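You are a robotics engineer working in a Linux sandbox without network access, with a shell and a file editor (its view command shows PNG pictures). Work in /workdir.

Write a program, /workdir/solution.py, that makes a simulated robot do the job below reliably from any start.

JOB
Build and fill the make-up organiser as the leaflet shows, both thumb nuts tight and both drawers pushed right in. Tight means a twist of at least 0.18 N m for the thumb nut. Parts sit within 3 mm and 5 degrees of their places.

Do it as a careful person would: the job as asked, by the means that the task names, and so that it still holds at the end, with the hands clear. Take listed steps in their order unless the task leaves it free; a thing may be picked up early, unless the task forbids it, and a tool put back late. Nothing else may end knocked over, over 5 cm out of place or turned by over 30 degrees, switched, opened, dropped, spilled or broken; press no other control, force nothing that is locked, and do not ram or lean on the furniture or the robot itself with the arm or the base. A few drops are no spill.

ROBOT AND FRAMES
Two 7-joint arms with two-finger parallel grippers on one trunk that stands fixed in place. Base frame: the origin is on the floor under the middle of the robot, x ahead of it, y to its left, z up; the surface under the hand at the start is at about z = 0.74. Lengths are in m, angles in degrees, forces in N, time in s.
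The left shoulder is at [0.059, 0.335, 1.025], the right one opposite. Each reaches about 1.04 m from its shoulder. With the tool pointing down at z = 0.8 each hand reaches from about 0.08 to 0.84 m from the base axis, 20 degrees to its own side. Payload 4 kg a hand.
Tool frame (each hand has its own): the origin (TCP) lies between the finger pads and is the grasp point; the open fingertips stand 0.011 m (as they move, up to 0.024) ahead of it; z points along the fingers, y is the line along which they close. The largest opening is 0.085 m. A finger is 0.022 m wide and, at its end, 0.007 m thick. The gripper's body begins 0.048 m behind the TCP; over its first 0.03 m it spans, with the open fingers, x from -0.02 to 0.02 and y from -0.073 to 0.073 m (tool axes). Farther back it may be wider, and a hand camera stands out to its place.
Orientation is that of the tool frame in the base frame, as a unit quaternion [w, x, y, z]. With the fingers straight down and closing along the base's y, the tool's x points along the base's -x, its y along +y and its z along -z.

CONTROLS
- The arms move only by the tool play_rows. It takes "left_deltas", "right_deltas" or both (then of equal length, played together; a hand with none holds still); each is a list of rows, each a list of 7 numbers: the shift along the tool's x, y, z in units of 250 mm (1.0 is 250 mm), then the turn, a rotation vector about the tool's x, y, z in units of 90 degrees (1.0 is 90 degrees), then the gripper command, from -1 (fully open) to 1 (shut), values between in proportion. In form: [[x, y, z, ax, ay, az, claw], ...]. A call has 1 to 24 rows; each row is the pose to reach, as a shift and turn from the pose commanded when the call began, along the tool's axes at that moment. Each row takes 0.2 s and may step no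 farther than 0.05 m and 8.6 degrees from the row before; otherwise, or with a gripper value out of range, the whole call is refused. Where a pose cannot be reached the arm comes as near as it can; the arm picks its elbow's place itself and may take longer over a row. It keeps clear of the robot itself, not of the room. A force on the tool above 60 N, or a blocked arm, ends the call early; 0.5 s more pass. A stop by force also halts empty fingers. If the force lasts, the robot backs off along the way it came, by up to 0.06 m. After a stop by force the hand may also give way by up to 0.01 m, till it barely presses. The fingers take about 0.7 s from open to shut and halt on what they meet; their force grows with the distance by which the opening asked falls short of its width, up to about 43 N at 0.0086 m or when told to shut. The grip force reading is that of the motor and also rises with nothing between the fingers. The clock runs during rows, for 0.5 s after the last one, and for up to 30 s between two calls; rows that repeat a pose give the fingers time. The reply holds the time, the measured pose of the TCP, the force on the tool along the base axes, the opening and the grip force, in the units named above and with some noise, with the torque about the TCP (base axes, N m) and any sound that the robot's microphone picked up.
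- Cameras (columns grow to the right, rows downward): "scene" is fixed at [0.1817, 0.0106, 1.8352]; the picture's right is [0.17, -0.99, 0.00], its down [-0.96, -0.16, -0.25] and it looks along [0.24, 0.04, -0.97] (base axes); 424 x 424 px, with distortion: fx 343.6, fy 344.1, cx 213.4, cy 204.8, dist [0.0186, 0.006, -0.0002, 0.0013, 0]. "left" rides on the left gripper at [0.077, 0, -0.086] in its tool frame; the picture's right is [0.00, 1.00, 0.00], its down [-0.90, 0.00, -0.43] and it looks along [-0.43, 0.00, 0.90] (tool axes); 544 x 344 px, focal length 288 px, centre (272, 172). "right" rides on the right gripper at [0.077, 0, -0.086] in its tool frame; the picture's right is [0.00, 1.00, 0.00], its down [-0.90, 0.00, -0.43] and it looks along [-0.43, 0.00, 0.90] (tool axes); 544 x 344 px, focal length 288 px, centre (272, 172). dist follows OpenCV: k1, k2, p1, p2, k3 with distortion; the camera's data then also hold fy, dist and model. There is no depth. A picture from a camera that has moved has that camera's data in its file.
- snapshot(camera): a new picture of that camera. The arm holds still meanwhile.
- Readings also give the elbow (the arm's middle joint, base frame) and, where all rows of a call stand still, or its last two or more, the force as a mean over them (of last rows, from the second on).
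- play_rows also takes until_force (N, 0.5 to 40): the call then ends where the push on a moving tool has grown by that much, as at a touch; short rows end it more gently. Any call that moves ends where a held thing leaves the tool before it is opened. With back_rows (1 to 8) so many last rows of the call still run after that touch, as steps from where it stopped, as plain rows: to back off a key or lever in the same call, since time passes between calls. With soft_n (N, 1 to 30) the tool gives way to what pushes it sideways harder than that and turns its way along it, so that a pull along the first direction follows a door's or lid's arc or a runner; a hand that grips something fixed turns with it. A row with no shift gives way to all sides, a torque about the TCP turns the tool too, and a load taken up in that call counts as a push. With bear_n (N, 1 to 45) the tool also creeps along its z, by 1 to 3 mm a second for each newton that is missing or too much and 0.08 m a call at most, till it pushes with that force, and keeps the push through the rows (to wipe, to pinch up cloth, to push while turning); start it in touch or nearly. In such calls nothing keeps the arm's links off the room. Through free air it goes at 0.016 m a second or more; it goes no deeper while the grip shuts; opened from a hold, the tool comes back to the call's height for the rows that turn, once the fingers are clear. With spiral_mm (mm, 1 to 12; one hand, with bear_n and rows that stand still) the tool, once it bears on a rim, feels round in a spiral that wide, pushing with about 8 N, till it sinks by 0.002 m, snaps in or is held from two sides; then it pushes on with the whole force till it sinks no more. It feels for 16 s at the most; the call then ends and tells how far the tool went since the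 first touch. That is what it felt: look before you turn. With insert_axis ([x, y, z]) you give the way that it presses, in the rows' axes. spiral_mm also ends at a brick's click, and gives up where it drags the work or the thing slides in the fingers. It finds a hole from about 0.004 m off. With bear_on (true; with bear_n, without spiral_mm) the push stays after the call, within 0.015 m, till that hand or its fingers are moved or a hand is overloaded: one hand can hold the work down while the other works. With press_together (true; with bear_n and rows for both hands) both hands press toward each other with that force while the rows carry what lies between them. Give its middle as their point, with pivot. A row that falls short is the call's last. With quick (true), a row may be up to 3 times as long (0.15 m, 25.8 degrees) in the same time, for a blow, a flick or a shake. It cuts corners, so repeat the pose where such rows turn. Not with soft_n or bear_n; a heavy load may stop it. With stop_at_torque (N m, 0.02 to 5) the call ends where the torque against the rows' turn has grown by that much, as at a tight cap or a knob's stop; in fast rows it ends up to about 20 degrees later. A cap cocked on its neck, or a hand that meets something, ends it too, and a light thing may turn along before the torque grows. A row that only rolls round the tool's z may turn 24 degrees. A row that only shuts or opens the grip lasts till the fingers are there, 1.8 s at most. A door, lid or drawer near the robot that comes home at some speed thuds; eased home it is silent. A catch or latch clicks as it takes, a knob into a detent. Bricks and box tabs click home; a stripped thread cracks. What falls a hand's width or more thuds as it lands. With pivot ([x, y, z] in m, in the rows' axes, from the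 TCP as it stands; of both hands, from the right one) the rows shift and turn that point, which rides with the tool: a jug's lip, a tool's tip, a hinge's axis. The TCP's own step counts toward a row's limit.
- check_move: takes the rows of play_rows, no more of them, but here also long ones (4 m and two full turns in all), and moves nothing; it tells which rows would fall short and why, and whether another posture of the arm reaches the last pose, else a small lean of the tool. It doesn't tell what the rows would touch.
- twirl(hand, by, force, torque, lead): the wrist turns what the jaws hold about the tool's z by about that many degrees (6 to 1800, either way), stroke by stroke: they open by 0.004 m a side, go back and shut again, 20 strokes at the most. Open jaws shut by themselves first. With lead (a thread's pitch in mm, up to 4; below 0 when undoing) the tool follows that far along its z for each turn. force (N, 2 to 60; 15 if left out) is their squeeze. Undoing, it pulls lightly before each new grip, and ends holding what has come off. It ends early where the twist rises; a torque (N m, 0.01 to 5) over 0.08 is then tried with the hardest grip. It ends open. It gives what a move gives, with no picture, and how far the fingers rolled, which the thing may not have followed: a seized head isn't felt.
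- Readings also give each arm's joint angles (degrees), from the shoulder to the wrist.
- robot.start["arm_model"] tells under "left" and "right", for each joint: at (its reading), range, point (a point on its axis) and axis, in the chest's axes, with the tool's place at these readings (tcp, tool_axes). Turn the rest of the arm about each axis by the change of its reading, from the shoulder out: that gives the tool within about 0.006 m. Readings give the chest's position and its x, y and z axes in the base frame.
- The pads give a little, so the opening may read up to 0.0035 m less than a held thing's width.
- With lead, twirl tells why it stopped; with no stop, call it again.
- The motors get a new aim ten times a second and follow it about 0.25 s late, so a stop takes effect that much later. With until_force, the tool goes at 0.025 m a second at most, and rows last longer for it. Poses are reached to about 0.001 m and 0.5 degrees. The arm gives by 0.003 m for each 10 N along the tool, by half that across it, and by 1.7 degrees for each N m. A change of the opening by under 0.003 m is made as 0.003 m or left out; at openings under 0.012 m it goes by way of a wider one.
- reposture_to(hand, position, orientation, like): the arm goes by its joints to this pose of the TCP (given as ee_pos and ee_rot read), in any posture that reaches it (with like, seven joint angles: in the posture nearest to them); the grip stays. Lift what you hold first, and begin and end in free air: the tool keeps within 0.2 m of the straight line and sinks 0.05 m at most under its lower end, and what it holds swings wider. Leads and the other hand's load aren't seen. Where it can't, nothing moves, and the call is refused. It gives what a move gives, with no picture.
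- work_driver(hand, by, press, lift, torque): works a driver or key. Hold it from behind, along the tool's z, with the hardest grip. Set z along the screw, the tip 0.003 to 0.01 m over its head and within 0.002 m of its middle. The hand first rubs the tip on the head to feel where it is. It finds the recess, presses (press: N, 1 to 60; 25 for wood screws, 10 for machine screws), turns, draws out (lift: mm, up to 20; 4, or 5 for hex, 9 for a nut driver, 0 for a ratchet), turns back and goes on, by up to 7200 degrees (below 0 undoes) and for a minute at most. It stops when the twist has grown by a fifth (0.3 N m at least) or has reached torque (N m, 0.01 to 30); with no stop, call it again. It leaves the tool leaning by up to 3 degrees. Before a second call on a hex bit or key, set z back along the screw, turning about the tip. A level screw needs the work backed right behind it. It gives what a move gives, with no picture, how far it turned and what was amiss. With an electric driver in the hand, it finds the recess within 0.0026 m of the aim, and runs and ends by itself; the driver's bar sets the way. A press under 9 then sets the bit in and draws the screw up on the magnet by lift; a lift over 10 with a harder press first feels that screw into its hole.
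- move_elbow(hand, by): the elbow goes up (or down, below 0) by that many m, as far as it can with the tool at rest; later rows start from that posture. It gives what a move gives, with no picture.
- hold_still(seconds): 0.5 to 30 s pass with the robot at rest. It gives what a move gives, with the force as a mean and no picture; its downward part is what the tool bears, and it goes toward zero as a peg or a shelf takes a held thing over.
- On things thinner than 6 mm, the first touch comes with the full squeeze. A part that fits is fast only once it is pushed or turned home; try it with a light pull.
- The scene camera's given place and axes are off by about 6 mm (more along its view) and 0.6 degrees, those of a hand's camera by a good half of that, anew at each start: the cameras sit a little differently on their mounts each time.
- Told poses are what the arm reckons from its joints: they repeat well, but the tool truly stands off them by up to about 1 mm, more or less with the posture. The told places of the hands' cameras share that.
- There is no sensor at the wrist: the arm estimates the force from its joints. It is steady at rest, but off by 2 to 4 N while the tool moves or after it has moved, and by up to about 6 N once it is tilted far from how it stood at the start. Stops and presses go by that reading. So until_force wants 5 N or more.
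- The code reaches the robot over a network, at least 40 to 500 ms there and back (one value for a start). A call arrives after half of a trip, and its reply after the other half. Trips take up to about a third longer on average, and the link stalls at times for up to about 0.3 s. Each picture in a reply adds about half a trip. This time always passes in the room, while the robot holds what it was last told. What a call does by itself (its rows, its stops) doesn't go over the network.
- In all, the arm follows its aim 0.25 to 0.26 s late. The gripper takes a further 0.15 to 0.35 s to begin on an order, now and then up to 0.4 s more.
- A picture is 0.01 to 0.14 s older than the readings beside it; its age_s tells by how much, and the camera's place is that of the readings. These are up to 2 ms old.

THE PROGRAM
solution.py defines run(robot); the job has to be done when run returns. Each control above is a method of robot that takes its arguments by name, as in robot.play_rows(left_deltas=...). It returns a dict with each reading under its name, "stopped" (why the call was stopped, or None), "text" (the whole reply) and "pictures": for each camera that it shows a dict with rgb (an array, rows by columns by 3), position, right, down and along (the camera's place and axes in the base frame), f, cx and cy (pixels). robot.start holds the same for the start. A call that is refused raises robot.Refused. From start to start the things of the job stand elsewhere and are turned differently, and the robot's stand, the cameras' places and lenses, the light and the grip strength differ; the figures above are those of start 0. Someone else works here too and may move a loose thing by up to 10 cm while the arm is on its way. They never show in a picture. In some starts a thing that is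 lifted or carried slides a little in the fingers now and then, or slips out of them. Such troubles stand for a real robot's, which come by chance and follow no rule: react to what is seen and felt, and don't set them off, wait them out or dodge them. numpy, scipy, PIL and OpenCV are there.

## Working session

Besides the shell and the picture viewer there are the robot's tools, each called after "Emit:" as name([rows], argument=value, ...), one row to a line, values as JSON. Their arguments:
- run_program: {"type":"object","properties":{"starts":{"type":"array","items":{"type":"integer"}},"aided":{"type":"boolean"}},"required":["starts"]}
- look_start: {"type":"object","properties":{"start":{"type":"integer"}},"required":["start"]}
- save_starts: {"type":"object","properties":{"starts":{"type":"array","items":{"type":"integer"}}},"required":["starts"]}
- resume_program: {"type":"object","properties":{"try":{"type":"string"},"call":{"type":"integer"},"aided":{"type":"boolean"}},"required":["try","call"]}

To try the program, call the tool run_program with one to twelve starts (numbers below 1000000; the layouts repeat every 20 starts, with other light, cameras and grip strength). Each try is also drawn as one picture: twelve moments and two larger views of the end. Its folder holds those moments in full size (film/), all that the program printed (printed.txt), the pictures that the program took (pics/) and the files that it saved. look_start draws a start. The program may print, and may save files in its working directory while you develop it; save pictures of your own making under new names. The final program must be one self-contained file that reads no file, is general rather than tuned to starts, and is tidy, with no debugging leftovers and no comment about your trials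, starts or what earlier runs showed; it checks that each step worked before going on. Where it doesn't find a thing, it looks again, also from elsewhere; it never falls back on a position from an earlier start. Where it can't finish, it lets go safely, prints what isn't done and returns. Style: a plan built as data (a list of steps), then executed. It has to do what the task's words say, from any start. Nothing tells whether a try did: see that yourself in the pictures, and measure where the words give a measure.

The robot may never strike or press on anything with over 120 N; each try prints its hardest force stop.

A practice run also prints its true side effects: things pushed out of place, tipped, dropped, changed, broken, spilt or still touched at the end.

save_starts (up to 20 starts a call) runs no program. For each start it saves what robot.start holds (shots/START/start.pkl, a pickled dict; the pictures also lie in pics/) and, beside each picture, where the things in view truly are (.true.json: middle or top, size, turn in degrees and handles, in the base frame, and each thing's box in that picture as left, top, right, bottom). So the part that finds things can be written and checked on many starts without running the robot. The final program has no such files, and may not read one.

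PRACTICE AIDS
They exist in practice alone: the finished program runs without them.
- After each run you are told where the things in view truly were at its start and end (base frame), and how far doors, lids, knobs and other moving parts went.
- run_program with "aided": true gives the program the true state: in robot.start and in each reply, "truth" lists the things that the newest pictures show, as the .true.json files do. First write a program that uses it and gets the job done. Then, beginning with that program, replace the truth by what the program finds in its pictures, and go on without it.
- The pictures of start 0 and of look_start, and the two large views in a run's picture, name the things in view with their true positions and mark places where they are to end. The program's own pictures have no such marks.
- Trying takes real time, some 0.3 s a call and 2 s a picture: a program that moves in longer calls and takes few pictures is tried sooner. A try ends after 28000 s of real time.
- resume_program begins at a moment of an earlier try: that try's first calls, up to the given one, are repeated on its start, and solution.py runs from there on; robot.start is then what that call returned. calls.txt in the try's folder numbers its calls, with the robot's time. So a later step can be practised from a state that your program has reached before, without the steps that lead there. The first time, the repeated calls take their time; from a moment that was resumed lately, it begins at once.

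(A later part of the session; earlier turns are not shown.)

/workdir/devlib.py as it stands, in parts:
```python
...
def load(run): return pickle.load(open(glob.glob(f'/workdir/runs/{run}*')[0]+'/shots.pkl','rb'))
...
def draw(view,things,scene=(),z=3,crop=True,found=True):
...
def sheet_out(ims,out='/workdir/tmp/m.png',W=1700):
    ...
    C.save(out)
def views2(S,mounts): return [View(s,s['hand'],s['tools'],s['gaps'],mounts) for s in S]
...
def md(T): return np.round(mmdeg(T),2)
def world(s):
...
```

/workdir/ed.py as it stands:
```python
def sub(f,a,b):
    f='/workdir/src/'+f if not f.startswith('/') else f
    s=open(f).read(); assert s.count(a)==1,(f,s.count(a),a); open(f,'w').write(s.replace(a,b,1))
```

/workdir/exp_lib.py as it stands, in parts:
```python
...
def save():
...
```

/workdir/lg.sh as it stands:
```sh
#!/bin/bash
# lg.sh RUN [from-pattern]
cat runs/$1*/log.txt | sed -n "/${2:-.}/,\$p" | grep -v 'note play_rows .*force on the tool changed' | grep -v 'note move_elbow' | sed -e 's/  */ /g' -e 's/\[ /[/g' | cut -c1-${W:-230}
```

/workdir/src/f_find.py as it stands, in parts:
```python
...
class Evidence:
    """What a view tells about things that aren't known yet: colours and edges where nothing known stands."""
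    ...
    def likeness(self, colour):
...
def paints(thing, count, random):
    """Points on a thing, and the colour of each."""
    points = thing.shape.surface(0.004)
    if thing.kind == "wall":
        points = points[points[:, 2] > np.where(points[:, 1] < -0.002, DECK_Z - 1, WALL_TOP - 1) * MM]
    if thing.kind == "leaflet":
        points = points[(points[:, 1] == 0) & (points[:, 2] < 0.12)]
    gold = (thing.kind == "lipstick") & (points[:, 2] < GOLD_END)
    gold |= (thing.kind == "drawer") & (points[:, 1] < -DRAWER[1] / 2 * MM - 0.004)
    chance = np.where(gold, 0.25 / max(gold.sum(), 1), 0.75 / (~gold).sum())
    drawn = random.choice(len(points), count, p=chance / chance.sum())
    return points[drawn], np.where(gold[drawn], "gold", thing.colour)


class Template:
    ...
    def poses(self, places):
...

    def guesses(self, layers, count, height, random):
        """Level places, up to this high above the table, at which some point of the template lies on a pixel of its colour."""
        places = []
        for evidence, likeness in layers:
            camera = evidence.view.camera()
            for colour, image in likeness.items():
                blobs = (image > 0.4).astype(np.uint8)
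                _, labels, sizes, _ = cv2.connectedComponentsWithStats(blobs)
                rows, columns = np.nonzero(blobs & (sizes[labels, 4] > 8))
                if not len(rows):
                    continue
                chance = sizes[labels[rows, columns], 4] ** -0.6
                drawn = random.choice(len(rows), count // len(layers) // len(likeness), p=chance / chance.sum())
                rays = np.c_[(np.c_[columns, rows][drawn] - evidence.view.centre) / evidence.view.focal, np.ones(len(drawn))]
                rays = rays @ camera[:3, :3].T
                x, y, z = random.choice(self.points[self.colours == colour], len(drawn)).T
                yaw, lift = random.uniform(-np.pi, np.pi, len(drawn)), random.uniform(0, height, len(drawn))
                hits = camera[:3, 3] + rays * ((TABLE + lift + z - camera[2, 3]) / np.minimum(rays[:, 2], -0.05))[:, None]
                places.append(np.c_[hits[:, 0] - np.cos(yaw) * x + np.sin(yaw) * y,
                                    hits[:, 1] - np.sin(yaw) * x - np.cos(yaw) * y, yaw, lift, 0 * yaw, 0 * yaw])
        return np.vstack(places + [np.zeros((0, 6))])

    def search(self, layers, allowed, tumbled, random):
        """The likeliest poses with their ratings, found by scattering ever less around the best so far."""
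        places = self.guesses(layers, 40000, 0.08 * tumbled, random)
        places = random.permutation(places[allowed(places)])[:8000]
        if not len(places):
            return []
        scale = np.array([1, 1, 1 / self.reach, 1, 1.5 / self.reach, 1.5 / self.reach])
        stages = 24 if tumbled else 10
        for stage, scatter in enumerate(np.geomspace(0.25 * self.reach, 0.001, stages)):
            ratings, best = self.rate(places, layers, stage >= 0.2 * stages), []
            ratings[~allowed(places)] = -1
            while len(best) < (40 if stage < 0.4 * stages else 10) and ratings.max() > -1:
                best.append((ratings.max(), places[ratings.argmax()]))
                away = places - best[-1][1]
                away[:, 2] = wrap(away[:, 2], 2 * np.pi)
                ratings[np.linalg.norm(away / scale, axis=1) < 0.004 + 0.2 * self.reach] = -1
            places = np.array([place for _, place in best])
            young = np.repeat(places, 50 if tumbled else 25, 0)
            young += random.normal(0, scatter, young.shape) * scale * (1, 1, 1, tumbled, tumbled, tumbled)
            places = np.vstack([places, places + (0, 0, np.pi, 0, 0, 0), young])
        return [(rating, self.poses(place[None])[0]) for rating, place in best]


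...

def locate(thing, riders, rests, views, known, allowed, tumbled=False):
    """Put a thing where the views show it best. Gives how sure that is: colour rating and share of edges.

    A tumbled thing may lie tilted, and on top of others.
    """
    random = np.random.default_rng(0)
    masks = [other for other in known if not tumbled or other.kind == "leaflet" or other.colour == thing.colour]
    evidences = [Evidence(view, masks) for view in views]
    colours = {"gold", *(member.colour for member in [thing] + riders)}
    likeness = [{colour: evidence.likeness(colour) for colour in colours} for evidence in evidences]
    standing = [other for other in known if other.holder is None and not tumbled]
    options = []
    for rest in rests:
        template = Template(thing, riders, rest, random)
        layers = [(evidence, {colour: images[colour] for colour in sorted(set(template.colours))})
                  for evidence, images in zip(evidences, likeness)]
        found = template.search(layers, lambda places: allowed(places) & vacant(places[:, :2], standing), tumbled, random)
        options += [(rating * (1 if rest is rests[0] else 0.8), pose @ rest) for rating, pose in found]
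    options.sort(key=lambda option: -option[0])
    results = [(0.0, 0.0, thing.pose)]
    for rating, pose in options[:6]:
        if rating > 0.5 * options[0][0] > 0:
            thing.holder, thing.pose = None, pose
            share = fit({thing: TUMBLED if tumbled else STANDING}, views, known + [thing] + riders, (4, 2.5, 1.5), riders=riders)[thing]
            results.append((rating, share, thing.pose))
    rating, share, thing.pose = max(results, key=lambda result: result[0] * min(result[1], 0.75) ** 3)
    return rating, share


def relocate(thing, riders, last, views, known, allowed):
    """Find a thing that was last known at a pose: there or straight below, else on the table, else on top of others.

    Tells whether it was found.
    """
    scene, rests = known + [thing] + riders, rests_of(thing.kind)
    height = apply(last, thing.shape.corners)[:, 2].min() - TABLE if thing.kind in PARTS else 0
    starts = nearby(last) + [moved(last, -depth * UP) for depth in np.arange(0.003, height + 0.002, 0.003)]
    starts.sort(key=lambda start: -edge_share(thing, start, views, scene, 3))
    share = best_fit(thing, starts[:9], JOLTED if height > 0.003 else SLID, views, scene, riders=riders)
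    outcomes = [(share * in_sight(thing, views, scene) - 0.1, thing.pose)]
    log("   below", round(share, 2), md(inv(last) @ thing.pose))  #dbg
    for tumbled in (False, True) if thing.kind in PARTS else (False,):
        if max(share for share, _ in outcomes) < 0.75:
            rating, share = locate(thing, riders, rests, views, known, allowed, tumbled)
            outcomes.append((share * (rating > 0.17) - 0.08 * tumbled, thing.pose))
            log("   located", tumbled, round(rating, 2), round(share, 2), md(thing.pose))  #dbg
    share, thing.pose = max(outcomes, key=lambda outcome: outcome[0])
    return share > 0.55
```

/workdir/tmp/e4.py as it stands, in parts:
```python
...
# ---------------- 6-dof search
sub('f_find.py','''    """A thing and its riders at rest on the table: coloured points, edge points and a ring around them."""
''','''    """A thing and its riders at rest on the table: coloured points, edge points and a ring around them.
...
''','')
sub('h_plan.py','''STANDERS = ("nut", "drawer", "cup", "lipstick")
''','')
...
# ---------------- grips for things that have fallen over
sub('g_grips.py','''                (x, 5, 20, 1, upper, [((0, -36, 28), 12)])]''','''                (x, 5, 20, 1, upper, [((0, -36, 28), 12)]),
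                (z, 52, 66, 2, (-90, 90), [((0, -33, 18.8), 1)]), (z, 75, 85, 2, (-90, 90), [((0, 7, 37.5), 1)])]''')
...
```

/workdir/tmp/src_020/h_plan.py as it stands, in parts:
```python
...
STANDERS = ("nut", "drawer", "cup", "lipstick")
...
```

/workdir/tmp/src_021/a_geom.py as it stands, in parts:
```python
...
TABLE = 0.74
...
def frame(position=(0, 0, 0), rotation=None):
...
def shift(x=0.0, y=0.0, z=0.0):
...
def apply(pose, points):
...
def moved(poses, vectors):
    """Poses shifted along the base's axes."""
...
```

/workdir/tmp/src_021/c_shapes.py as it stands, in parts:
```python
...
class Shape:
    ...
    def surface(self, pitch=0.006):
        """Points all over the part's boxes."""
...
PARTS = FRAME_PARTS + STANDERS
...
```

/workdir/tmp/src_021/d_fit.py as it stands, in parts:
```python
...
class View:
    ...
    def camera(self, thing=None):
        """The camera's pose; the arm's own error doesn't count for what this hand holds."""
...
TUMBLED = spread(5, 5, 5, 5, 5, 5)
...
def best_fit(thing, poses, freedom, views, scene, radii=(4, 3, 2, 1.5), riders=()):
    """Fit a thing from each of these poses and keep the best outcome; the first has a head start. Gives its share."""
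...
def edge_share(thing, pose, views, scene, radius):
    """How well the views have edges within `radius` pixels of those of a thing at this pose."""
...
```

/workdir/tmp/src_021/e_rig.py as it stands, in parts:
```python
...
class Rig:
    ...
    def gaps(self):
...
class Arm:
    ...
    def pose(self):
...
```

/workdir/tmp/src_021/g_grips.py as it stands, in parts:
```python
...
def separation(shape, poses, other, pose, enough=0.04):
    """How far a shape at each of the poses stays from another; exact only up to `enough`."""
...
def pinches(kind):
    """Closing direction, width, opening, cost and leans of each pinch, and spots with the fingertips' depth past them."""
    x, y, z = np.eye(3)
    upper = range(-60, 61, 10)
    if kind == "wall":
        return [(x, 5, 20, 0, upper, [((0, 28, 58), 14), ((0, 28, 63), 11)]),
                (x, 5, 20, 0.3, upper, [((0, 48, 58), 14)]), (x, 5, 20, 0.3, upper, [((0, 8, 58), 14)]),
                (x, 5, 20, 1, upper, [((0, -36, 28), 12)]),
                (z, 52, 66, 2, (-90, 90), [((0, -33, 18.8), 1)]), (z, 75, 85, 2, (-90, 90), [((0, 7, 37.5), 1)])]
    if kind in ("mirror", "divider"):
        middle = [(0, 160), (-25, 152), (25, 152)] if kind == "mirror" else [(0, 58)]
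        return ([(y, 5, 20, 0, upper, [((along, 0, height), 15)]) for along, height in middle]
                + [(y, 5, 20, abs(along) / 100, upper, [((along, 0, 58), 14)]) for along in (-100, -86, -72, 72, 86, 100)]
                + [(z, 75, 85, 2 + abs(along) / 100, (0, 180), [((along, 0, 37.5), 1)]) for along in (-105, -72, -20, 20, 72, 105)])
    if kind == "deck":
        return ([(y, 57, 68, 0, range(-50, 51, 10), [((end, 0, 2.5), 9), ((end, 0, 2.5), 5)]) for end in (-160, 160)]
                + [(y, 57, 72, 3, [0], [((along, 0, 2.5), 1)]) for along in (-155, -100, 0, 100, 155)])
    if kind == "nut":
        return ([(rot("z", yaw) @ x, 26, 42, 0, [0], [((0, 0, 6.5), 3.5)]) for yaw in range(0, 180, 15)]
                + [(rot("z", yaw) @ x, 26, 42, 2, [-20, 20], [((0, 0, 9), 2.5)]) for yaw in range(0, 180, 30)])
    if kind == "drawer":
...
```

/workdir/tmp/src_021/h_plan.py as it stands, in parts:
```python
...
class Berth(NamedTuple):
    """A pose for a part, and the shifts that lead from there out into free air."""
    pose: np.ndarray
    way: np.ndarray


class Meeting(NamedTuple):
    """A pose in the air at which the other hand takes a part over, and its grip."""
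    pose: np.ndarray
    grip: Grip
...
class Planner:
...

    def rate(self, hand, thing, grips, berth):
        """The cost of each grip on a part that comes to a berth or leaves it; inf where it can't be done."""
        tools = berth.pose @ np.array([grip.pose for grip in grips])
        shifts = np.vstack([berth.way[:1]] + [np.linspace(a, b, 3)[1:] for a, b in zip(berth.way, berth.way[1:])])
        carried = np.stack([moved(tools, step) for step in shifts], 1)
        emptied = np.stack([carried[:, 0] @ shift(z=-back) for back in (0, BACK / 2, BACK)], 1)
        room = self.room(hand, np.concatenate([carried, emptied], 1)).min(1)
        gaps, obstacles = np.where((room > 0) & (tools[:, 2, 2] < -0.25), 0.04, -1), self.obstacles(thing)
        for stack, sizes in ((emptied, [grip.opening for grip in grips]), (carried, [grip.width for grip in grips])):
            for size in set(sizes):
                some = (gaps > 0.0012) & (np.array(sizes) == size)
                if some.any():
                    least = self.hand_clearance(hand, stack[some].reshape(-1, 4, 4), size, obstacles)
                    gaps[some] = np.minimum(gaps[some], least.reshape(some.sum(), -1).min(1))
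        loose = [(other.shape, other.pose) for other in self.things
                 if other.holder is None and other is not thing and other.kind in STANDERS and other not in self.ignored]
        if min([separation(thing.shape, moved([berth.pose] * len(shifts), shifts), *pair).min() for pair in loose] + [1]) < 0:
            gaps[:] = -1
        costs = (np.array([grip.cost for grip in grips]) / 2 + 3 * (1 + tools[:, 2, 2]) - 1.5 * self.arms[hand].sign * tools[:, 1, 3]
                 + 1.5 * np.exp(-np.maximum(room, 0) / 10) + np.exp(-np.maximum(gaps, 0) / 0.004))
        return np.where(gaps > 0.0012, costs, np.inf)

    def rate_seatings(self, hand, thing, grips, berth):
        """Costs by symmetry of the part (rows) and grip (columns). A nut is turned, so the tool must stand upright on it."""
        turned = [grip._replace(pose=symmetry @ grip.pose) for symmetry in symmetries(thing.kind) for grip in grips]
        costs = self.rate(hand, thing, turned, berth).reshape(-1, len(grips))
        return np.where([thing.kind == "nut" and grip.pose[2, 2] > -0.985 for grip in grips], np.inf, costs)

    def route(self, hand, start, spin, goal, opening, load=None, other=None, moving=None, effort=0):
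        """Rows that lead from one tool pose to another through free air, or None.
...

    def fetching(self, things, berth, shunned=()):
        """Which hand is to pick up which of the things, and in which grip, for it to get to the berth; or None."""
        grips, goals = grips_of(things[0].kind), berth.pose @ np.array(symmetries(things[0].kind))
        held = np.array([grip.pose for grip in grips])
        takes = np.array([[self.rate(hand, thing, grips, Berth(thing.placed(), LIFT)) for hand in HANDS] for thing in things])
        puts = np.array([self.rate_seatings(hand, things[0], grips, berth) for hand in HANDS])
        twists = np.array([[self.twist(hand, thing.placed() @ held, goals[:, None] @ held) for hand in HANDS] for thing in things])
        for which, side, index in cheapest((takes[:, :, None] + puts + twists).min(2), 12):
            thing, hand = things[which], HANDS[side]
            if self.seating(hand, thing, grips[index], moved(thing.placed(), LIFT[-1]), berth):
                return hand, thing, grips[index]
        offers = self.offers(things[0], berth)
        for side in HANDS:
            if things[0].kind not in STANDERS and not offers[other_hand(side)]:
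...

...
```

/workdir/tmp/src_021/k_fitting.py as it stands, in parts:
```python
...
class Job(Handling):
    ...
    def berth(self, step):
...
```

View /workdir/tmp/m.png

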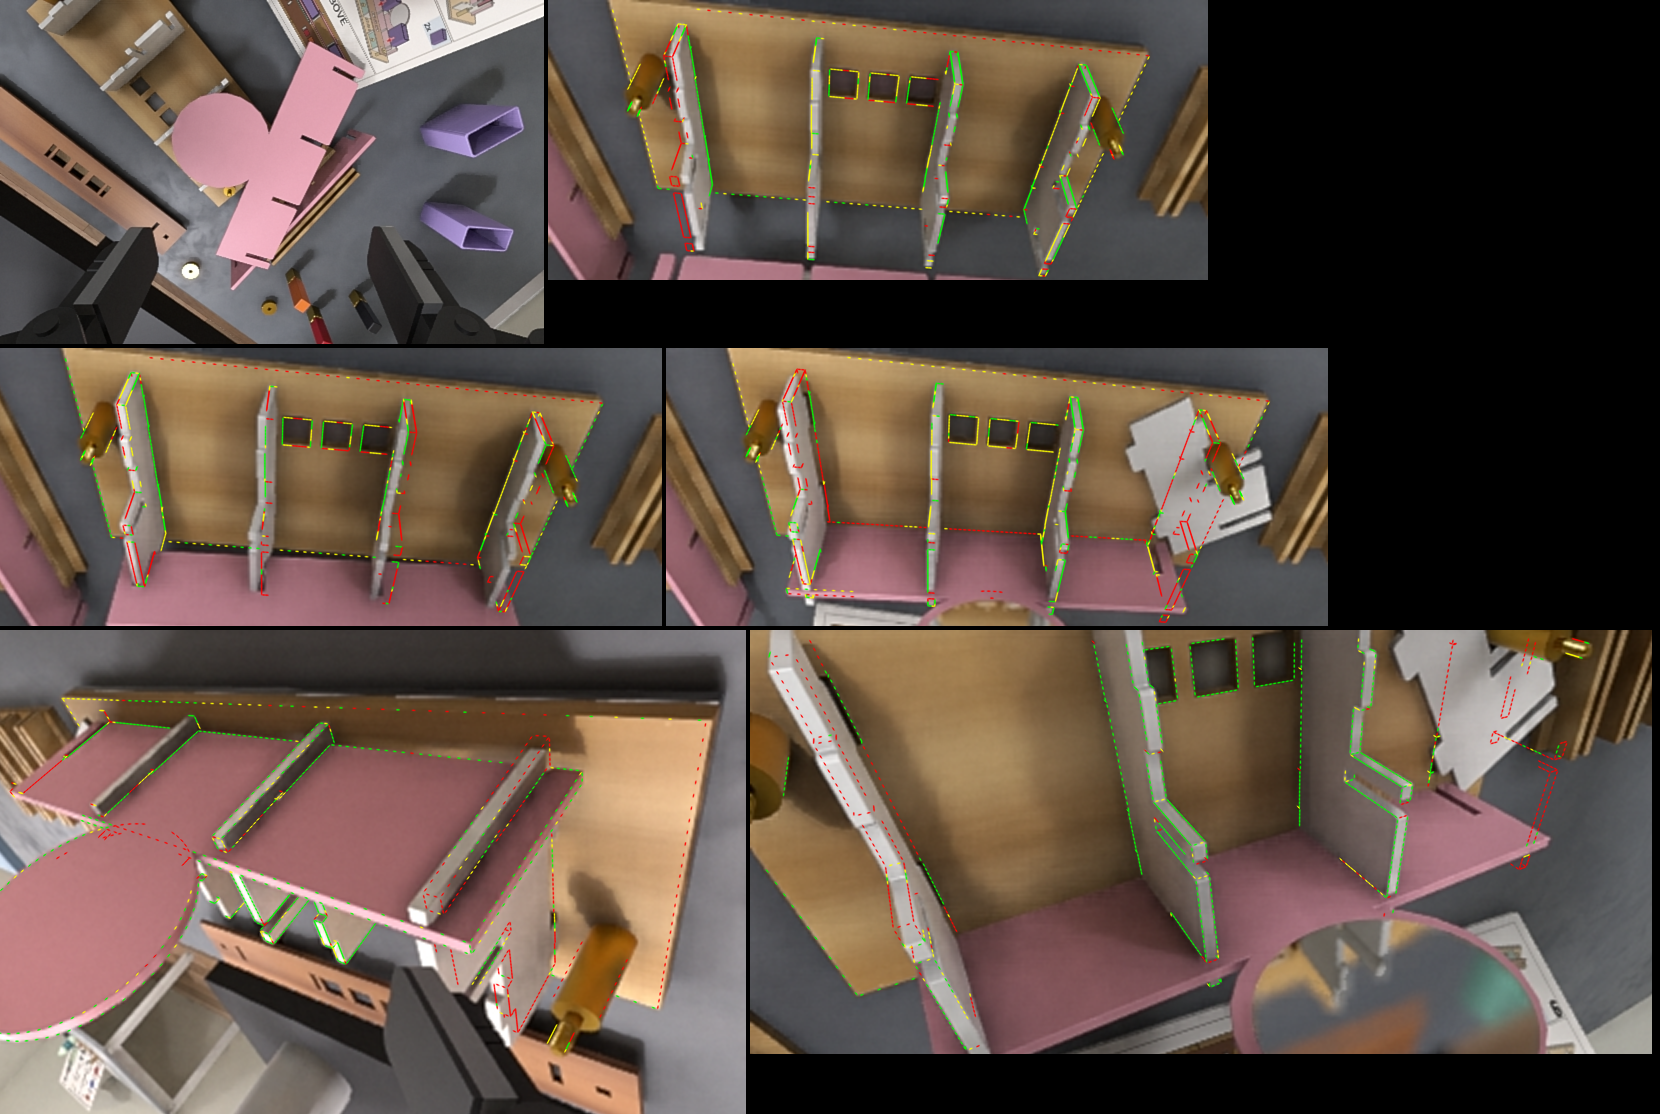

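```bash
cd /workdir && W=150 ./lg.sh 021_start10 "DROP wall" | grep -v 'head pan' | head -20; ls runs/021_start10 runs/021_start8; python - <<'E'
from PIL import Image
import glob,re
def near(run,n,k):
    fs=sorted(glob.glob(f'runs/{run}/pics/*_*t.png'),key=lambda f:int(re.findall(r'/(\d+)_',f)[-1])); fs=[f for f in fs if int(re.findall(r'/(\d+)_',f)[-1])>=n]; return fs[:k]
fs=near('021_start10',150,3)+near('021_start8',385,3); print(fs)
im=Image.new('RGB',(544*3,344*2))
for i,f in enumerate(fs): im.paste(Image.open(f),(544*(i%3),344*(i//3)))
im.save('tmp/m.png')
E
```

```text
117| !! DROP wall [602.89 217.41 901.8 -0.04 -0.35 -92.07]
118| !! trouble dropped on purpose
118| == checkpoint trouble clock 276.8 real 180
119| doubt wall white
132| below 0.29 [-1.45 3.48 1.03 0.12 -0.97 -1.38]
132| located False 0.11 0.43 [698.87 265.06 742.5 -66.77 -70.86 -66.77]
132| located True 0.32 0.34 [684.85 282.7 800.97 8.1 43.65 -112.24]
173| below 0.29 [-3.77 2.04 0.87 0.63 0.49 0.32]
173| located False 0.14 0.36 [691.7 256.61 742.5 -75.68 -64.92 -75.68]
173| located True 0.37 0.5 [638.99 282.82 808.86 72.32 58.09 51.66]
191| unwind left [-51.2, 10.5, -109.7, 100.2, 30.3, 72.8, 115.8]
212| unwind right [-145.4, -21.5, -171.7, 73.6, 9.5, 62.6, -30.4]
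222| !! trouble the wall is nowhere to be seen
222| == checkpoint trouble clock 510.2 real 267
233| below 0.32 [-1.23 1.77 -18.03 1.64 0.41 -1.18]
233| located False 0.14 0.45 [714.27 261.78 742.5 -114.45 23.62 114.44]
233| located True 0.32 0.38 [692.09 285.69 845.51 114.12 76.48 -38.84]
269| unwind right [-138.8, -22.1, -161.4, 73.5, 4.1, 62.2, -26.3]
279| below 0.33 [0.27 0.47 -49.67 0.44 -0.9 0.36]
279| located False 0.14 0.45 [715.41 253.68 742.5 -117.17 19.27 117.17]
runs/021_start10:
calls.log
calls.txt
film
film.png
log.txt
pics
printed.txt
shots.pkl
solution.py
states.pkl

runs/021_start8:
calls.log
calls.txt
film
film.png
log.txt
pics
printed.txt
shots.pkl
solution.py
states.pkl
['runs/021_start10/pics/151_left.png', 'runs/021_start10/pics/156_left.png', 'runs/021_start10/pics/160_left.png', 'runs/021_start8/pics/387_right.png', 'runs/021_start8/pics/391_right.png', 'runs/021_start8/pics/395_right.png']
```

View /workdir/tmp/m.png

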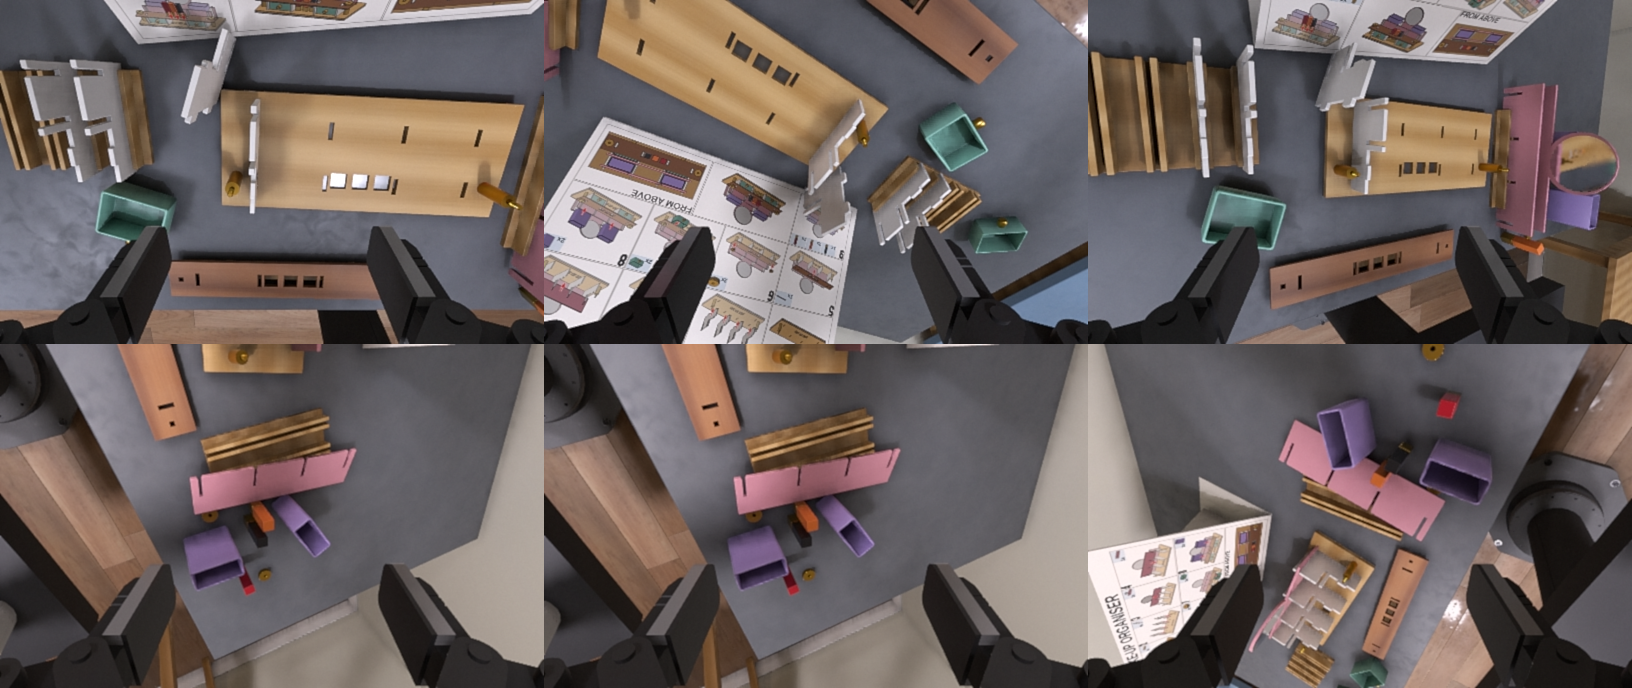

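```bash
cd /workdir && python - <<'E'
from ed import sub
sub('f_find.py','''    def guesses(self, layers, count, height, random):
        """Level places, up to this high above the table, at which some point of the template lies on a pixel of its colour."""''','''    def guesses(self, layers, count, tumbled, random):
        """Places at which some point of the template lies on a pixel of its colour."""''')
sub('f_find.py','''                x, y, z = random.choice(self.points[self.colours == colour], len(drawn)).T
                yaw, lift = random.uniform(-np.pi, np.pi, len(drawn)), random.uniform(0, height, len(drawn))
                hits = camera[:3, 3] + rays * ((TABLE + lift + z - camera[2, 3]) / np.minimum(rays[:, 2], -0.05))[:, None]
                places.append(np.c_[hits[:, 0] - np.cos(yaw) * x + np.sin(yaw) * y,
                                    hits[:, 1] - np.sin(yaw) * x - np.cos(yaw) * y, yaw, lift, 0 * yaw, 0 * yaw])
''','''                drafts = random.normal(0, 1, (len(drawn), 6)) * (0, 0, 100, *np.multiply(tumbled, (0.03, 0.6, 0.6)))
                points = np.c_[random.choice(self.points[self.colours == colour], len(drawn)), np.ones(len(drawn))]
                points = np.einsum("nij,nj->ni", self.poses(drafts), points)
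                hits = camera[:3, 3] + rays * (points[:, 2:3] - camera[2, 3]) / np.minimum(rays[:, 2:], -0.05)
                places.append(np.c_[hits[:, :2] - points[:, :2], drafts[:, 2:]])
''')
sub('f_find.py','''self.guesses(layers, 40000, 0.08 * tumbled, random)''','''self.guesses(layers, 40000, tumbled, random)''')
E
cat > t34.py <<'E'
"""t34.py RUN:CALL...  redo the refind whose views end at CALL"""
from devlib import *
def log(*a): print(*a)
ims=[]
for a in sys.argv[1:]:
    run,call=a.split(':')[:2]; call=int(call); S=load(run); st=pickle.load(open(f'runs/{run}/states.pkl','rb'))
    i=max(i for i,s in enumerate(S) if s['call']<=call); n=int((a.split(':')+[3])[2]); S3=S[i-n+1:i+1]; th=world(S3[0]); V=views2(S3,S3[0]['mounts'])
    kind=[l for l in open(f'runs/{run}/log.txt') if ' doubt ' in l and int(l.split('|')[0])<=call][-1].split()[-2:]
    c=[t for t in th if t.kind==kind[0] and t.colour==kind[1] and t.holder is None]; t=max(c,key=lambda t:t.pose[2,3]); last=t.pose; mid=apply(last,t.shape.middle); t0=time.time()
    ok=relocate(t,[],last,V,[o for o in th if o is not t],lambda p:np.linalg.norm(p[:,:2]-mid[:2],axis=1)<.3)
    print(a,kind,ok,md(t.pose),round(time.time()-t0),flush=True); ims+=[draw(v,[t],th,z=2) for v in V[:3]]
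sheet_out(ims)
E
grep -h -E 'refind' runs/021_start{8,9,11,13,3}/log.txt runs/020_start15/log.txt | cut -c1-40 | tr '\n' ';'; OMP_NUM_THREADS=1 python t34.py 021_start10:132 021_start10:233 021_start8:303 021_start11:188 021_start11:264 | sed 's/  */ /g'
```

```text
85|    refind lipstick [  -6.16  -21.49 ;239|    refind mirror [ 650.46   54.25  ;303|    refind divider [ 566.27 -227.36 ;313|    refind divider [ 566.02 -228.12 ;323|    refind divider [ 566.33 -228.21 ;334|    refind divider [ 566.47 -228.21 ;344|    refind divider [ 566.54 -228.21 ;354|    refind divider [ 566.36 -229.03 ;365|    refind divider [ 566.1  -228.37 ;327|    refind nut [ 315.   -182.57  740;410|    refind nut [461.64 -74.67 807.25;540|    refind drawer [438.74 304.89 739;847|    refind lipstick [ 447.6  -254.92;903|    refind lipstick [ 430.28 -314.53;188|    refind wall [ 532.01  436.24  77;264|    refind mirror [ 519.46  -45.13  ;396|    refind mirror [523.97 155.21 759;448|    refind mirror [524.97 155.28 758;495|    refind base [472.82 160.65 756. ;580|    refind divider [479.04 160.71 76;418|    refind drawer [ 441.62  610.99  ;444|    refind drawer [ 439.6   609.05  ;463|    refind drawer [ 441.41  608.28  ;674|    refind lipstick [ 440.98 -213.69;551|    refind cup [ 407.48 -454.65  741;393|    refind nut 0.69 0.97 [ 738.36 -3;642|    refind cup 0.43 0.86 [ 598.07 -4;668|    refind cup 0.43 0.86 [ 646.7  -3;021_start10:132 ['wall', 'white'] False [ 684.7 275.23 800.77 8.85 34.65 -118.35] 8
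021_start10:233 ['wall', 'white'] False [694.14 288.95 840.21 97.65 55.58 -61.79] 8
021_start8:303 ['divider', 'pink'] True [ 566.3 -227.46 777.25 110.36 -7.3 -9.37] 6
021_start11:188 ['wall', 'white'] True [ 531.97 436.25 775.89 -112.62 -33.36 -77.75] 8
021_start11:264 ['mirror', 'pink'] True [ 519.46 -45.12 828.56 22.55 -112.16 -119.46] 9
```

```bash
cd /workdir && OMP_NUM_THREADS=1 python t34.py 021_start10:132 021_start10:233 | sed 's/  */ /g'; grep -n "def log" devlib.py
```

```text
021_start10:132 ['wall', 'white'] False [ 684.7 275.23 800.77 8.85 34.65 -118.35] 7
021_start10:233 ['wall', 'white'] False [694.14 288.95 840.21 97.65 55.58 -61.79] 8
88:def log(*a): pass
```

View /workdir/tmp/m.png

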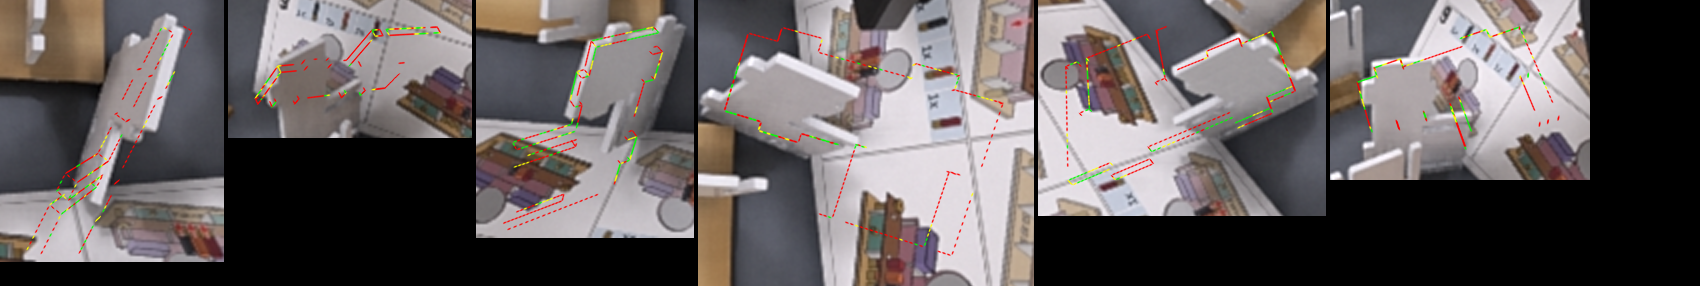

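```bash
cd /workdir && cat > t35.py <<'E'
from devlib import *
S=load('021_start10'); i=max(i for i,s in enumerate(S) if s['call']<=132); S3=S[i-2:i+1]; th=world(S3[0]); V=views2(S3,S3[0]['mounts'])
t=max([t for t in th if t.kind=='wall' and t.holder is None],key=lambda t:t.pose[2,3])
R=Rotation.random(4000,random_state=0).as_matrix(); P=[frame((.669,.2705,.801),r)@shift(*-t.shape.middle) for r in R]
P=[p for p in P if abs(apply(p,t.shape.surface(.03))[:,2].min()-.74)<.006]; print(len(P))
sc=[edge_share(t,p,V,th,5) for p in P]; o=np.argsort(sc)[::-1]
sh=best_fit(t,[P[k] for k in o[:25]],TUMBLED,V,th,(7,5,3,2,1.5)); print(sh,md(t.pose)); np.save('tmp/w10.npy',t.pose)
ev=[Evidence(v,[o for o in th if o is not t and o.colour=='white']) for v in V]
ims=[draw(v,[t],th,z=2) for v in V]
for v,e in zip(V,ev):
    im=v.rgb*.6; im[...,0]+=150*e.likeness('white'); im[...,2]+=100*(1-e.open); ims.append(im.clip(0,255).astype(np.uint8))
sheet_out(ims)
E
OMP_NUM_THREADS=1 python t35.py
```

```text
1110
0.8363095238095238 [638.54 284.26 801.98 -58.45  84.66 -84.2 ]
```

View /workdir/tmp/m.png

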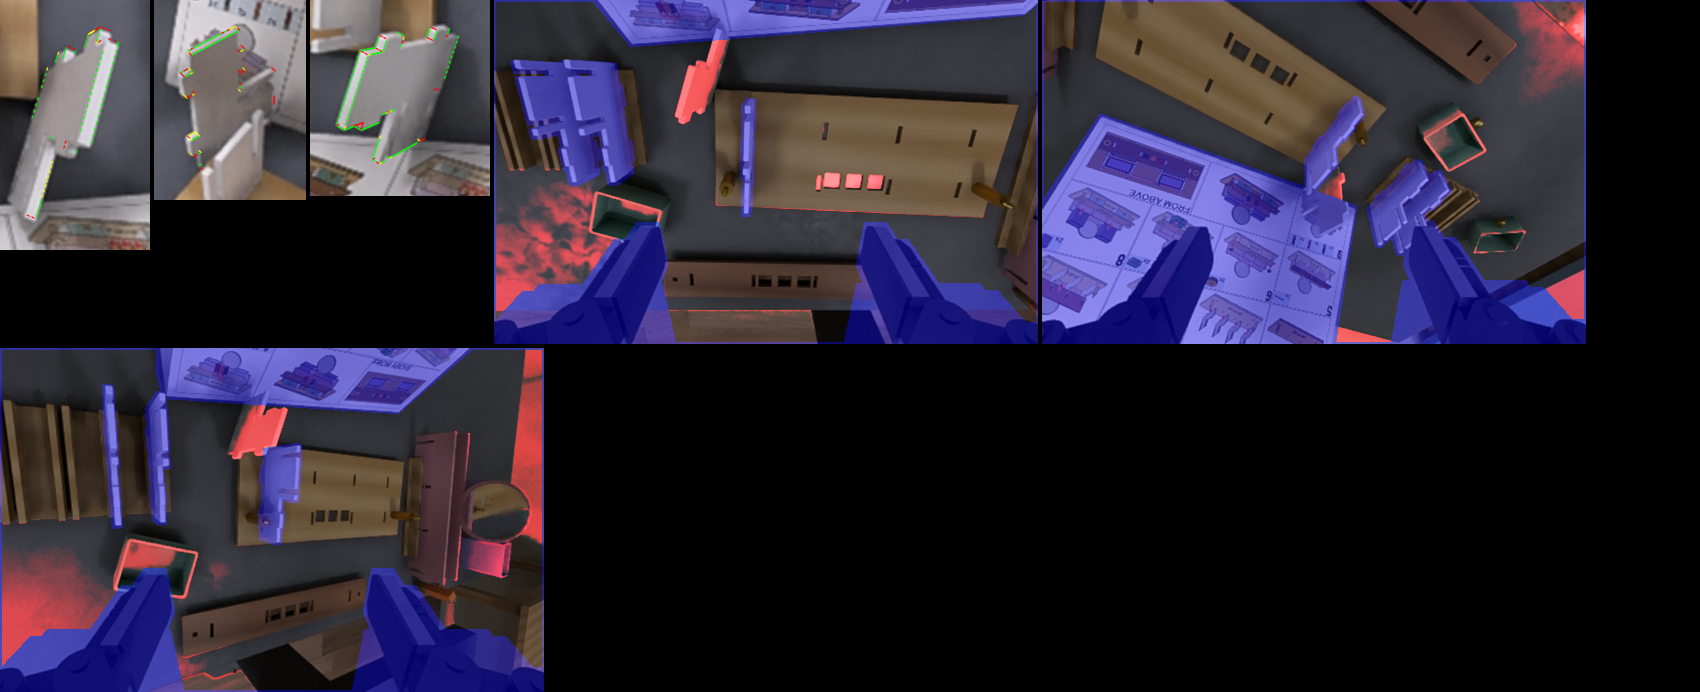

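```bash
cd /workdir && python - <<'E'
from ed import sub
sub('f_find.py','''    if thing.kind == "wall":
        points = points[points''','''    if thing.kind == "wall" and thing.holder:
        points = points[points''')
sub('f_find.py','(0.03, 0.6, 0.6)','(0.03, 0.9, 0.9)')
sub('f_find.py','''def locate(thing, riders, rests, views, known, allowed, tumbled=False):''','''def locate(thing, riders, rests, views, known, allowed, tumbled=False, seed=0):''')
sub('f_find.py','''    random = np.random.default_rng(0)
    masks =''','''    random = np.random.default_rng(seed)
    masks =''')
sub('f_find.py','''    for tumbled in (False, True) if thing.kind in PARTS else (False,):
        if max(share for share, _ in outcomes) < 0.75:
            rating, share = locate(thing, riders, rests, views, known, allowed, tumbled)
''','''    for seed, tumbled in enumerate([False] + [thing.kind in PARTS] * 4):
        if max(share for share, _ in outcomes) < 0.72:
            rating, share = locate(thing, riders, rests, views, known, allowed, tumbled, seed)
''')
E
sed -i 's/^def log(\*a): print(\*a)/import devlib; devlib.log=lambda *a: print(*a)/' t34.py
OMP_NUM_THREADS=1 python t34.py 021_start10:132 021_start10:233 021_start8:303 021_start11:188 021_start11:264| sed 's/  */ /g'
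```

```text
 below 0.29 [-1.45 3.48 1.03 0.12 -0.97 -1.38]
 located False 0.08 0.35 [ 711.9 256.6 742.5 -116.72 20.01 116.72]
 located True 0.36 0.83 [638.63 284.31 802.07 -58.33 84.55 -84.3 ]
021_start10:132 ['wall', 'white'] True [638.63 284.31 802.07 -58.33 84.55 -84.3 ] 7
 below 0.32 [ -1.23 1.77 -18.03 1.64 0.41 -1.18]
 located False 0.1 0.32 [648.32 277.39 742.5 18.7 88.58 -18.7 ]
 located True 0.28 0.84 [638.6 284.53 802.09 -58.2 84.6 -84.3 ]
021_start10:233 ['wall', 'white'] True [638.6 284.53 802.09 -58.2 84.6 -84.3 ] 7
 below 0.2 [ 1.43 -2.69 0.24 0.08 -0.58 -0.16]
 located False 0.22 0.34 [ 570.78 -227.65 742.5 89.81 -6.94 -6.94]
 located True 0.68 0.91 [ 566.29 -227.35 776.72 109.95 -7.28 -9.39]
021_start8:303 ['divider', 'pink'] True [ 566.29 -227.35 776.72 109.95 -7.28 -9.39] 6
 below 0.39 [ -2.9 -0.48 -95.11 0.65 1.08 -0.32]
 located False 0.26 0.49 [ 526.68 443.34 742.5 -101.34 -41.19 -101.34]
 located True 0.52 0.91 [ 532. 436.27 775.94 -112.68 -33.46 -77.72]
021_start11:188 ['wall', 'white'] True [ 532. 436.27 775.94 -112.68 -33.46 -77.72] 7
 below 0.22 [ 0.68 -1.61 -19.22 -0.18 0.06 0.42]
 located False 0.16 0.26 [481.55 -9.23 742.5 66.61 73.29 73.3 ]
 located True 0.56 0.91 [ 519.46 -45.14 828.52 22.54 -112.14 -119.48]
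021_start11:264 ['mirror', 'pink'] True [ 519.46 -45.14 828.52 22.54 -112.14 -119.48] 9
```

```bash
cd /workdir && cat t30.py dry.py | head -120
```

```text
import sys; sys.argv=['x']
exec(open('dry.py').read().split("if __name__")[0])
def build(n,upto):
    job=from_layout(n)
    for step in PLAN:
        if step.name==upto: return job,step
        t=next(t for t in job.things if t.kind==step.kind and t.holder is not job.base and step.colour in (None,t.colour))
        t.holder,t.pose=job.base,at(*step.seat); job.seated[step.name]=t
if __name__=='__main__':
    job,step=build(14,'cup 2'); P=job.planner; g=grips_of('cup'); cup=[t for t in job.things if t.kind=='cup' and t.holder is None][0]; b=job.berth(step)
    print(md(cup.pose))
    for h in HANDS:
        take=P.rate(h,cup,g,Berth(cup.pose,LIFT)); put=P.rate_seatings(h,cup,g,b).min(0); print(h,np.isfinite(take).sum(),np.isfinite(put).sum(),np.isfinite(take+put).sum())
        for i in np.flatnonzero(np.isfinite(take))[:30]:
            st=moved(cup.pose,LIFT[-1]); print(md(g[i].pose),round(take[i],1),round(put[i],1),P.seating(h,cup,g[i],st,b) is not None,type(P.detour(h,cup,g[i],st,P.offers(cup,b))).__name__)
    for t in job.things:
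        if t is not cup and separation(cup.shape,cup.pose[None],t.shape,t.placed())[0]<.04: print(t.kind,separation(cup.shape,cup.pose[None],t.shape,t.placed()))
"""dry.py N...  kinematic dry run of the plan on layout N (tmp/worldN.pkl);  dry.py RUN:CALL from a checkpoint"""
import glob,pickle,sys,time,traceback
for f in sorted(glob.glob('/workdir/src/*.py')): exec(compile(open(f).read(),f,'exec'),globals())
np.set_printoptions(precision=2,suppress=True,linewidth=180)
DEV={}; VERB='-v' in sys.argv; OUT=[]
def log(*a):
    if a[0]=='!! trouble' and OUT[-1:]!=['[%s]'%a[1]]: OUT.append('[%s]'%a[1])
    if VERB: print(*a)
def md(T): v=to_vector(T); return np.round(np.r_[v[:3]*1000,np.degrees(v[3:])],1)
def called(*a): pass
def pictured(*a): pass
def checkpoint(job,tag): log('==',tag)
def fit(freedom,*a,**k): return {t:1.0 for t in freedom}
def locate(*a,**k): return 1,1
def seems_gone(*a): return False
def in_sight(*a): return True
def relocate(*a): return True
class Fake:
    class Refused(Exception): pass
    def __init__(s,model,tools):
        s.model=model; s.tools=dict(tools); s.gap={h:.085 for h in HANDS}; s.width={h:0 for h in HANDS}; s.kin={h:Kinematics(model,h) for h in HANDS}; s.rows=0
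        s.start={**model,**s.read()}
    def read(s):
        r={'stopped':None,'text':'','clock':s.rows*.2}
        for h in HANDS:
            T=s.tools[h]; x,y,z,w=Rotation.from_matrix(T[:3,:3]).as_quat(); j=s.kin[h].solve(T[None])
            r.update({h+'_ee_pos':T[:3,3].copy(),h+'_ee_rot':[w,x,y,z],h+'_finger_gap':s.gap[h],h+'_joint angles':s.kin[h].as_read(j[0]),h+'_elbow':s.kin[h].bones(j)[0][0],h+'_ft_force':[0,0,0],h+'_wrist_torque':[0,0,0],h+'_finger_force':0})
        return r
    def play_rows(s,**k):
        for h in HANDS:
            if h+'_deltas' in k:
                R=np.array(k[h+'_deltas']); s.rows+=len(R)+3
                P=[np.eye(4)]+[from_vector(np.r_[r[:3]*.25,r[3:6]*np.pi/2]) for r in R]
                for a,b in zip(P,P[1:]):
                    d,an=apart(a,b)
                    if d>.05 or an>8.6 and not (d<.005 and an<24): raise s.Refused('step %.3f %.1f'%(d,an))
                s.tools[h]=s.tools[h]@P[-1]; s.gap[h]=(1-R[-1,6])/2*.085 or s.width[h]
        return s.read()
    def hold_still(s,**k): s.rows+=3; return s.read()
    def move_elbow(s,**k): return s.read()
    def twirl(s,hand,**k): s.gap[hand]=.035; return {**s.read(),'stopped':'torque asked'}
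    def snapshot(s,camera):
        C=s.tools[camera]@CAMERA_MOUNT; s.rows+=2
        return {'pictures':{camera:dict(rgb=np.zeros((8,8,3)),f=288,cx=272,cy=172,position=C[:3,3],right=C[:3,0],down=C[:3,1],along=C[:3,2])}}
def note(x): OUT.append(x); log('##',x)
def spy(cls,name,fn):
    old=getattr(cls,name)
    def new(self,*a,**k):
        return fn(old,self,*a,**k)
    setattr(cls,name,new)
def _grasp(old,self,hand,thing,grip,*a,**k):
    self.rig.robot.width[hand]=grip.width*MM; note(hand[0].upper()+thing.kind[:2]); return old(self,hand,thing,grip,*a,**k)
def _watch(old,self,*a,**k):
    r=old(self,*a,**k)
    if not r: note('(blind)')
    return r
spy(Job,'release',lambda old,self,hand,*a:(old(self,hand,*a),self.rig.robot.width.update({hand:0}))[0]); spy(Job,'grasp',_grasp); spy(Job,'watch',_watch)
spy(Job,'hand_over',lambda old,self,*a:(note('(over)'),old(self,*a))[1]); spy(Job,'set_down',lambda old,self,*a:(note('(down)'),old(self,*a))[1])
if os.path.exists('/workdir/dry_patch.py') if (os:=__import__('os')) else 0: exec(open('/workdir/dry_patch.py').read())
MODEL=pickle.load(open('/workdir/shots/0/start.pkl','rb')); MODEL={k:MODEL[k] for k in ('arm_model','chest position')}
def from_state(run,call):
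    st=pickle.load(open(glob.glob(f'/workdir/runs/{run}*')[0]+'/states.pkl','rb'))[int(call)]
    job=Job(Fake(st['model'],{h:shift(*o)@aim for h,(o,aim,c) in st['arms'].items()}))
    job.things+=[Thing(k,p,c) for k,c,p,h in st['things']]
    for t,(k,c,p,h) in zip(job.things,st['things']): t.holder=job.things[h] if isinstance(h,int) else h
    job.base=job.things[0]; job.planner.level=job.base.pose[2,3]-.016; e=st['extra']; job.holds={h:Hold(Grip(*g),p) for h,(g,p,s) in e['holds'].items()} if 'doubted' in e else {}; job.planner.area=e['area']; job.seated={k:job.things[i] for k,i in e['seated'].items()}
    for h in HANDS:
        if job.load(h): job.rig.robot.width[h]=job.rig.robot.gap[h]=job.holds[h].grip.width*MM; job.arms[h].claw=1
    job.rig.call('hold_still'); return job
def from_layout(n):
    job=Job(Fake(MODEL,{h:overhead(.42,.58*(1 if h=='left' else -1)) for h in HANDS})); rack=None
    for k,c,p in pickle.load(open(f'/workdir/tmp/world{n}.pkl','rb')):
        if k not in('wall','mirror','divider'): d=TABLE+rests_of(k)[0][2,3]-p[2,3]
        p=shift(z=d)@p; t=Thing(k,p,c); job.things.append(t)
        if 'rack' in k: rack=t
        if k in('wall','mirror','divider'): t.holder,t.pose=rack,inv(rack.pose)@p
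        if k=='deck': job.things.append(Thing('deck rest',p@shift(z=-.011)))
    job.base=job.things[0]; job.planner.level=job.base.pose[2,3]-.016; job.planner.area=cv2.convexHull(np.array([t.placed()[:2,3] for t in job.things],np.float32)); return job
if __name__=='__main__':
    for a in sys.argv[1:]:
        if a[0]=='-': continue
        job=from_state(*a.split(':')) if ':' in a else from_layout(int(a)); OUT.clear(); t0=time.time()
        for step in PLAN:
            if step.name in job.seated: continue
            try: job.do(step)
            except Trouble as e:
                note('!!%s'%(step.name))
                if VERB: traceback.print_exc()
                t=next((t for t in job.things if t.holder in HANDS),None) or next(t for t in job.things if t.kind==step.kind and t.holder is not job.base and step.colour in (None,t.colour))
                t.holder,t.pose=job.base,at(*step.seat); job.seated[step.name]=t
                for h in HANDS: job.rig.robot.tools[h]=job.arms[h].aim=overhead(.42,.58*(1 if h=='left' else -1))
                job.rig.call('hold_still')
        print(a,' '.join(OUT),'%.0fs/%.0fs'%(time.time()-t0,job.rig.robot.rows*.2),flush=True)
```

```bash
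cd /workdir && python - <<'E'
from ed import sub
# all-round sheet grips
sub('g_grips.py','''    upper = range(-60, 61, 10)
''','''    upper, around = range(-60, 61, 10), range(-180, 180, 30)
''')
sub('g_grips.py','''                (z, 52, 66, 2, (-90, 90), [((0, -33, 18.8), 1)]), (z, 75, 85, 2, (-90, 90), [((0, 7, 37.5), 1)])]
''','''                (z, 52, 66, 2, (-90, 90), [((0, -33, 18.8), 1)]), (z, 75, 85, 2, (-90, 90), [((0, 7, 37.5), 1)]),
                *((x, 5, 20, 2.5, around, [((0, *spot), 5)]) for spot in ((-48, 20), (50, 16), (0, 12)))]
''')
sub('g_grips.py','''        return ([(y, 5, 20, 0, upper, [((along, 0, height), 15)]) for along, height in middle]
''','''        rim = list(product((-108, -22, 22, 108), (12,))) + [(-130, 58), (130, 58)] + [(-43, 123), (43, 123)] * (kind == "mirror")
        return ([(y, 5, 20, 0, upper, [((along, 0, height), 15)]) for along, height in middle]
                + [(y, 5, 20, 3, around, [((along, 0, height), 5)]) for along, height in rim]
''')
# planner: what stands in a berth
sub('h_plan.py','''        loose = [(other.shape, other.pose) for other in self.things
                 if other.holder is None and other is not thing and other.kind in STANDERS and other not in self.ignored]
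        if min([separation(thing.shape, moved([berth.pose] * len(shifts), shifts), *pair).min() for pair in loose] + [1]) < 0:
            gaps[:] = -1
''','')
sub('h_plan.py','''        costs = self.rate(hand, thing, turned, berth).reshape(-1, len(grips))
        return np.where([thing.kind == "nut" and grip.pose[2, 2] > -0.985 for grip in grips], np.inf, costs)
''','''        costs = self.rate(hand, thing, turned, berth).reshape(-1, len(grips))
        askew = [thing.kind == "nut" and grip.pose[2, 2] > -0.985 for grip in grips]
        return np.where(np.logical_or(askew, self.is_blocked(thing, berth)), np.inf, costs)
''')
sub('h_plan.py','''    def rate(self, hand, thing, grips, berth):
        """The cost of each grip on a part that comes to a berth or leaves it; inf where it can't be done."""
        tools = berth.pose @ np.array([grip.pose for grip in grips])
        shifts = np.vstack([berth.way[:1]] + [np.linspace(a, b, 3)[1:] for a, b in zip(berth.way, berth.way[1:])])
        carried = np.stack([moved(tools, step) for step in shifts], 1)
''','''    def is_blocked(self, thing, berth):
        """Whether another loose part lies in a thing's way to its berth."""
        poses = np.array([moved(berth.pose, step) for step in berth.shifts()])
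        return any(separation(thing.shape, poses, other.shape, other.pose).min() < 0 for other in self.things
                   if other.holder is None and other.kind in PARTS and other not in [thing] + self.ignored)

    def rate(self, hand, thing, grips, berth):
        """The cost of each grip on a part that comes to a berth or leaves it; inf where it can't be done."""
        tools = berth.pose @ np.array([grip.pose for grip in grips])
        carried = np.stack([moved(tools, step) for step in berth.shifts()], 1)
''')
sub('h_plan.py','''    way: np.ndarray

''','''    way: np.ndarray

    def shifts(self):
        return np.vstack([self.way[:1]] + [np.linspace(a, b, 3)[1:] for a, b in zip(self.way, self.way[1:])])

''')
sub('h_plan.py','''    def fetching(self, things, berth, shunned=()):''','''    def fetching(self, things, berth):''')
E
grep -n "def sub" -A8 ed.py
```

```text
1:def sub(f,a,b):
2-    f='/workdir/src/'+f if not f.startswith('/') else f
3-    s=open(f).read(); assert s.count(a)==1,(f,s.count(a),a); open(f,'w').write(s.replace(a,b,1))
```

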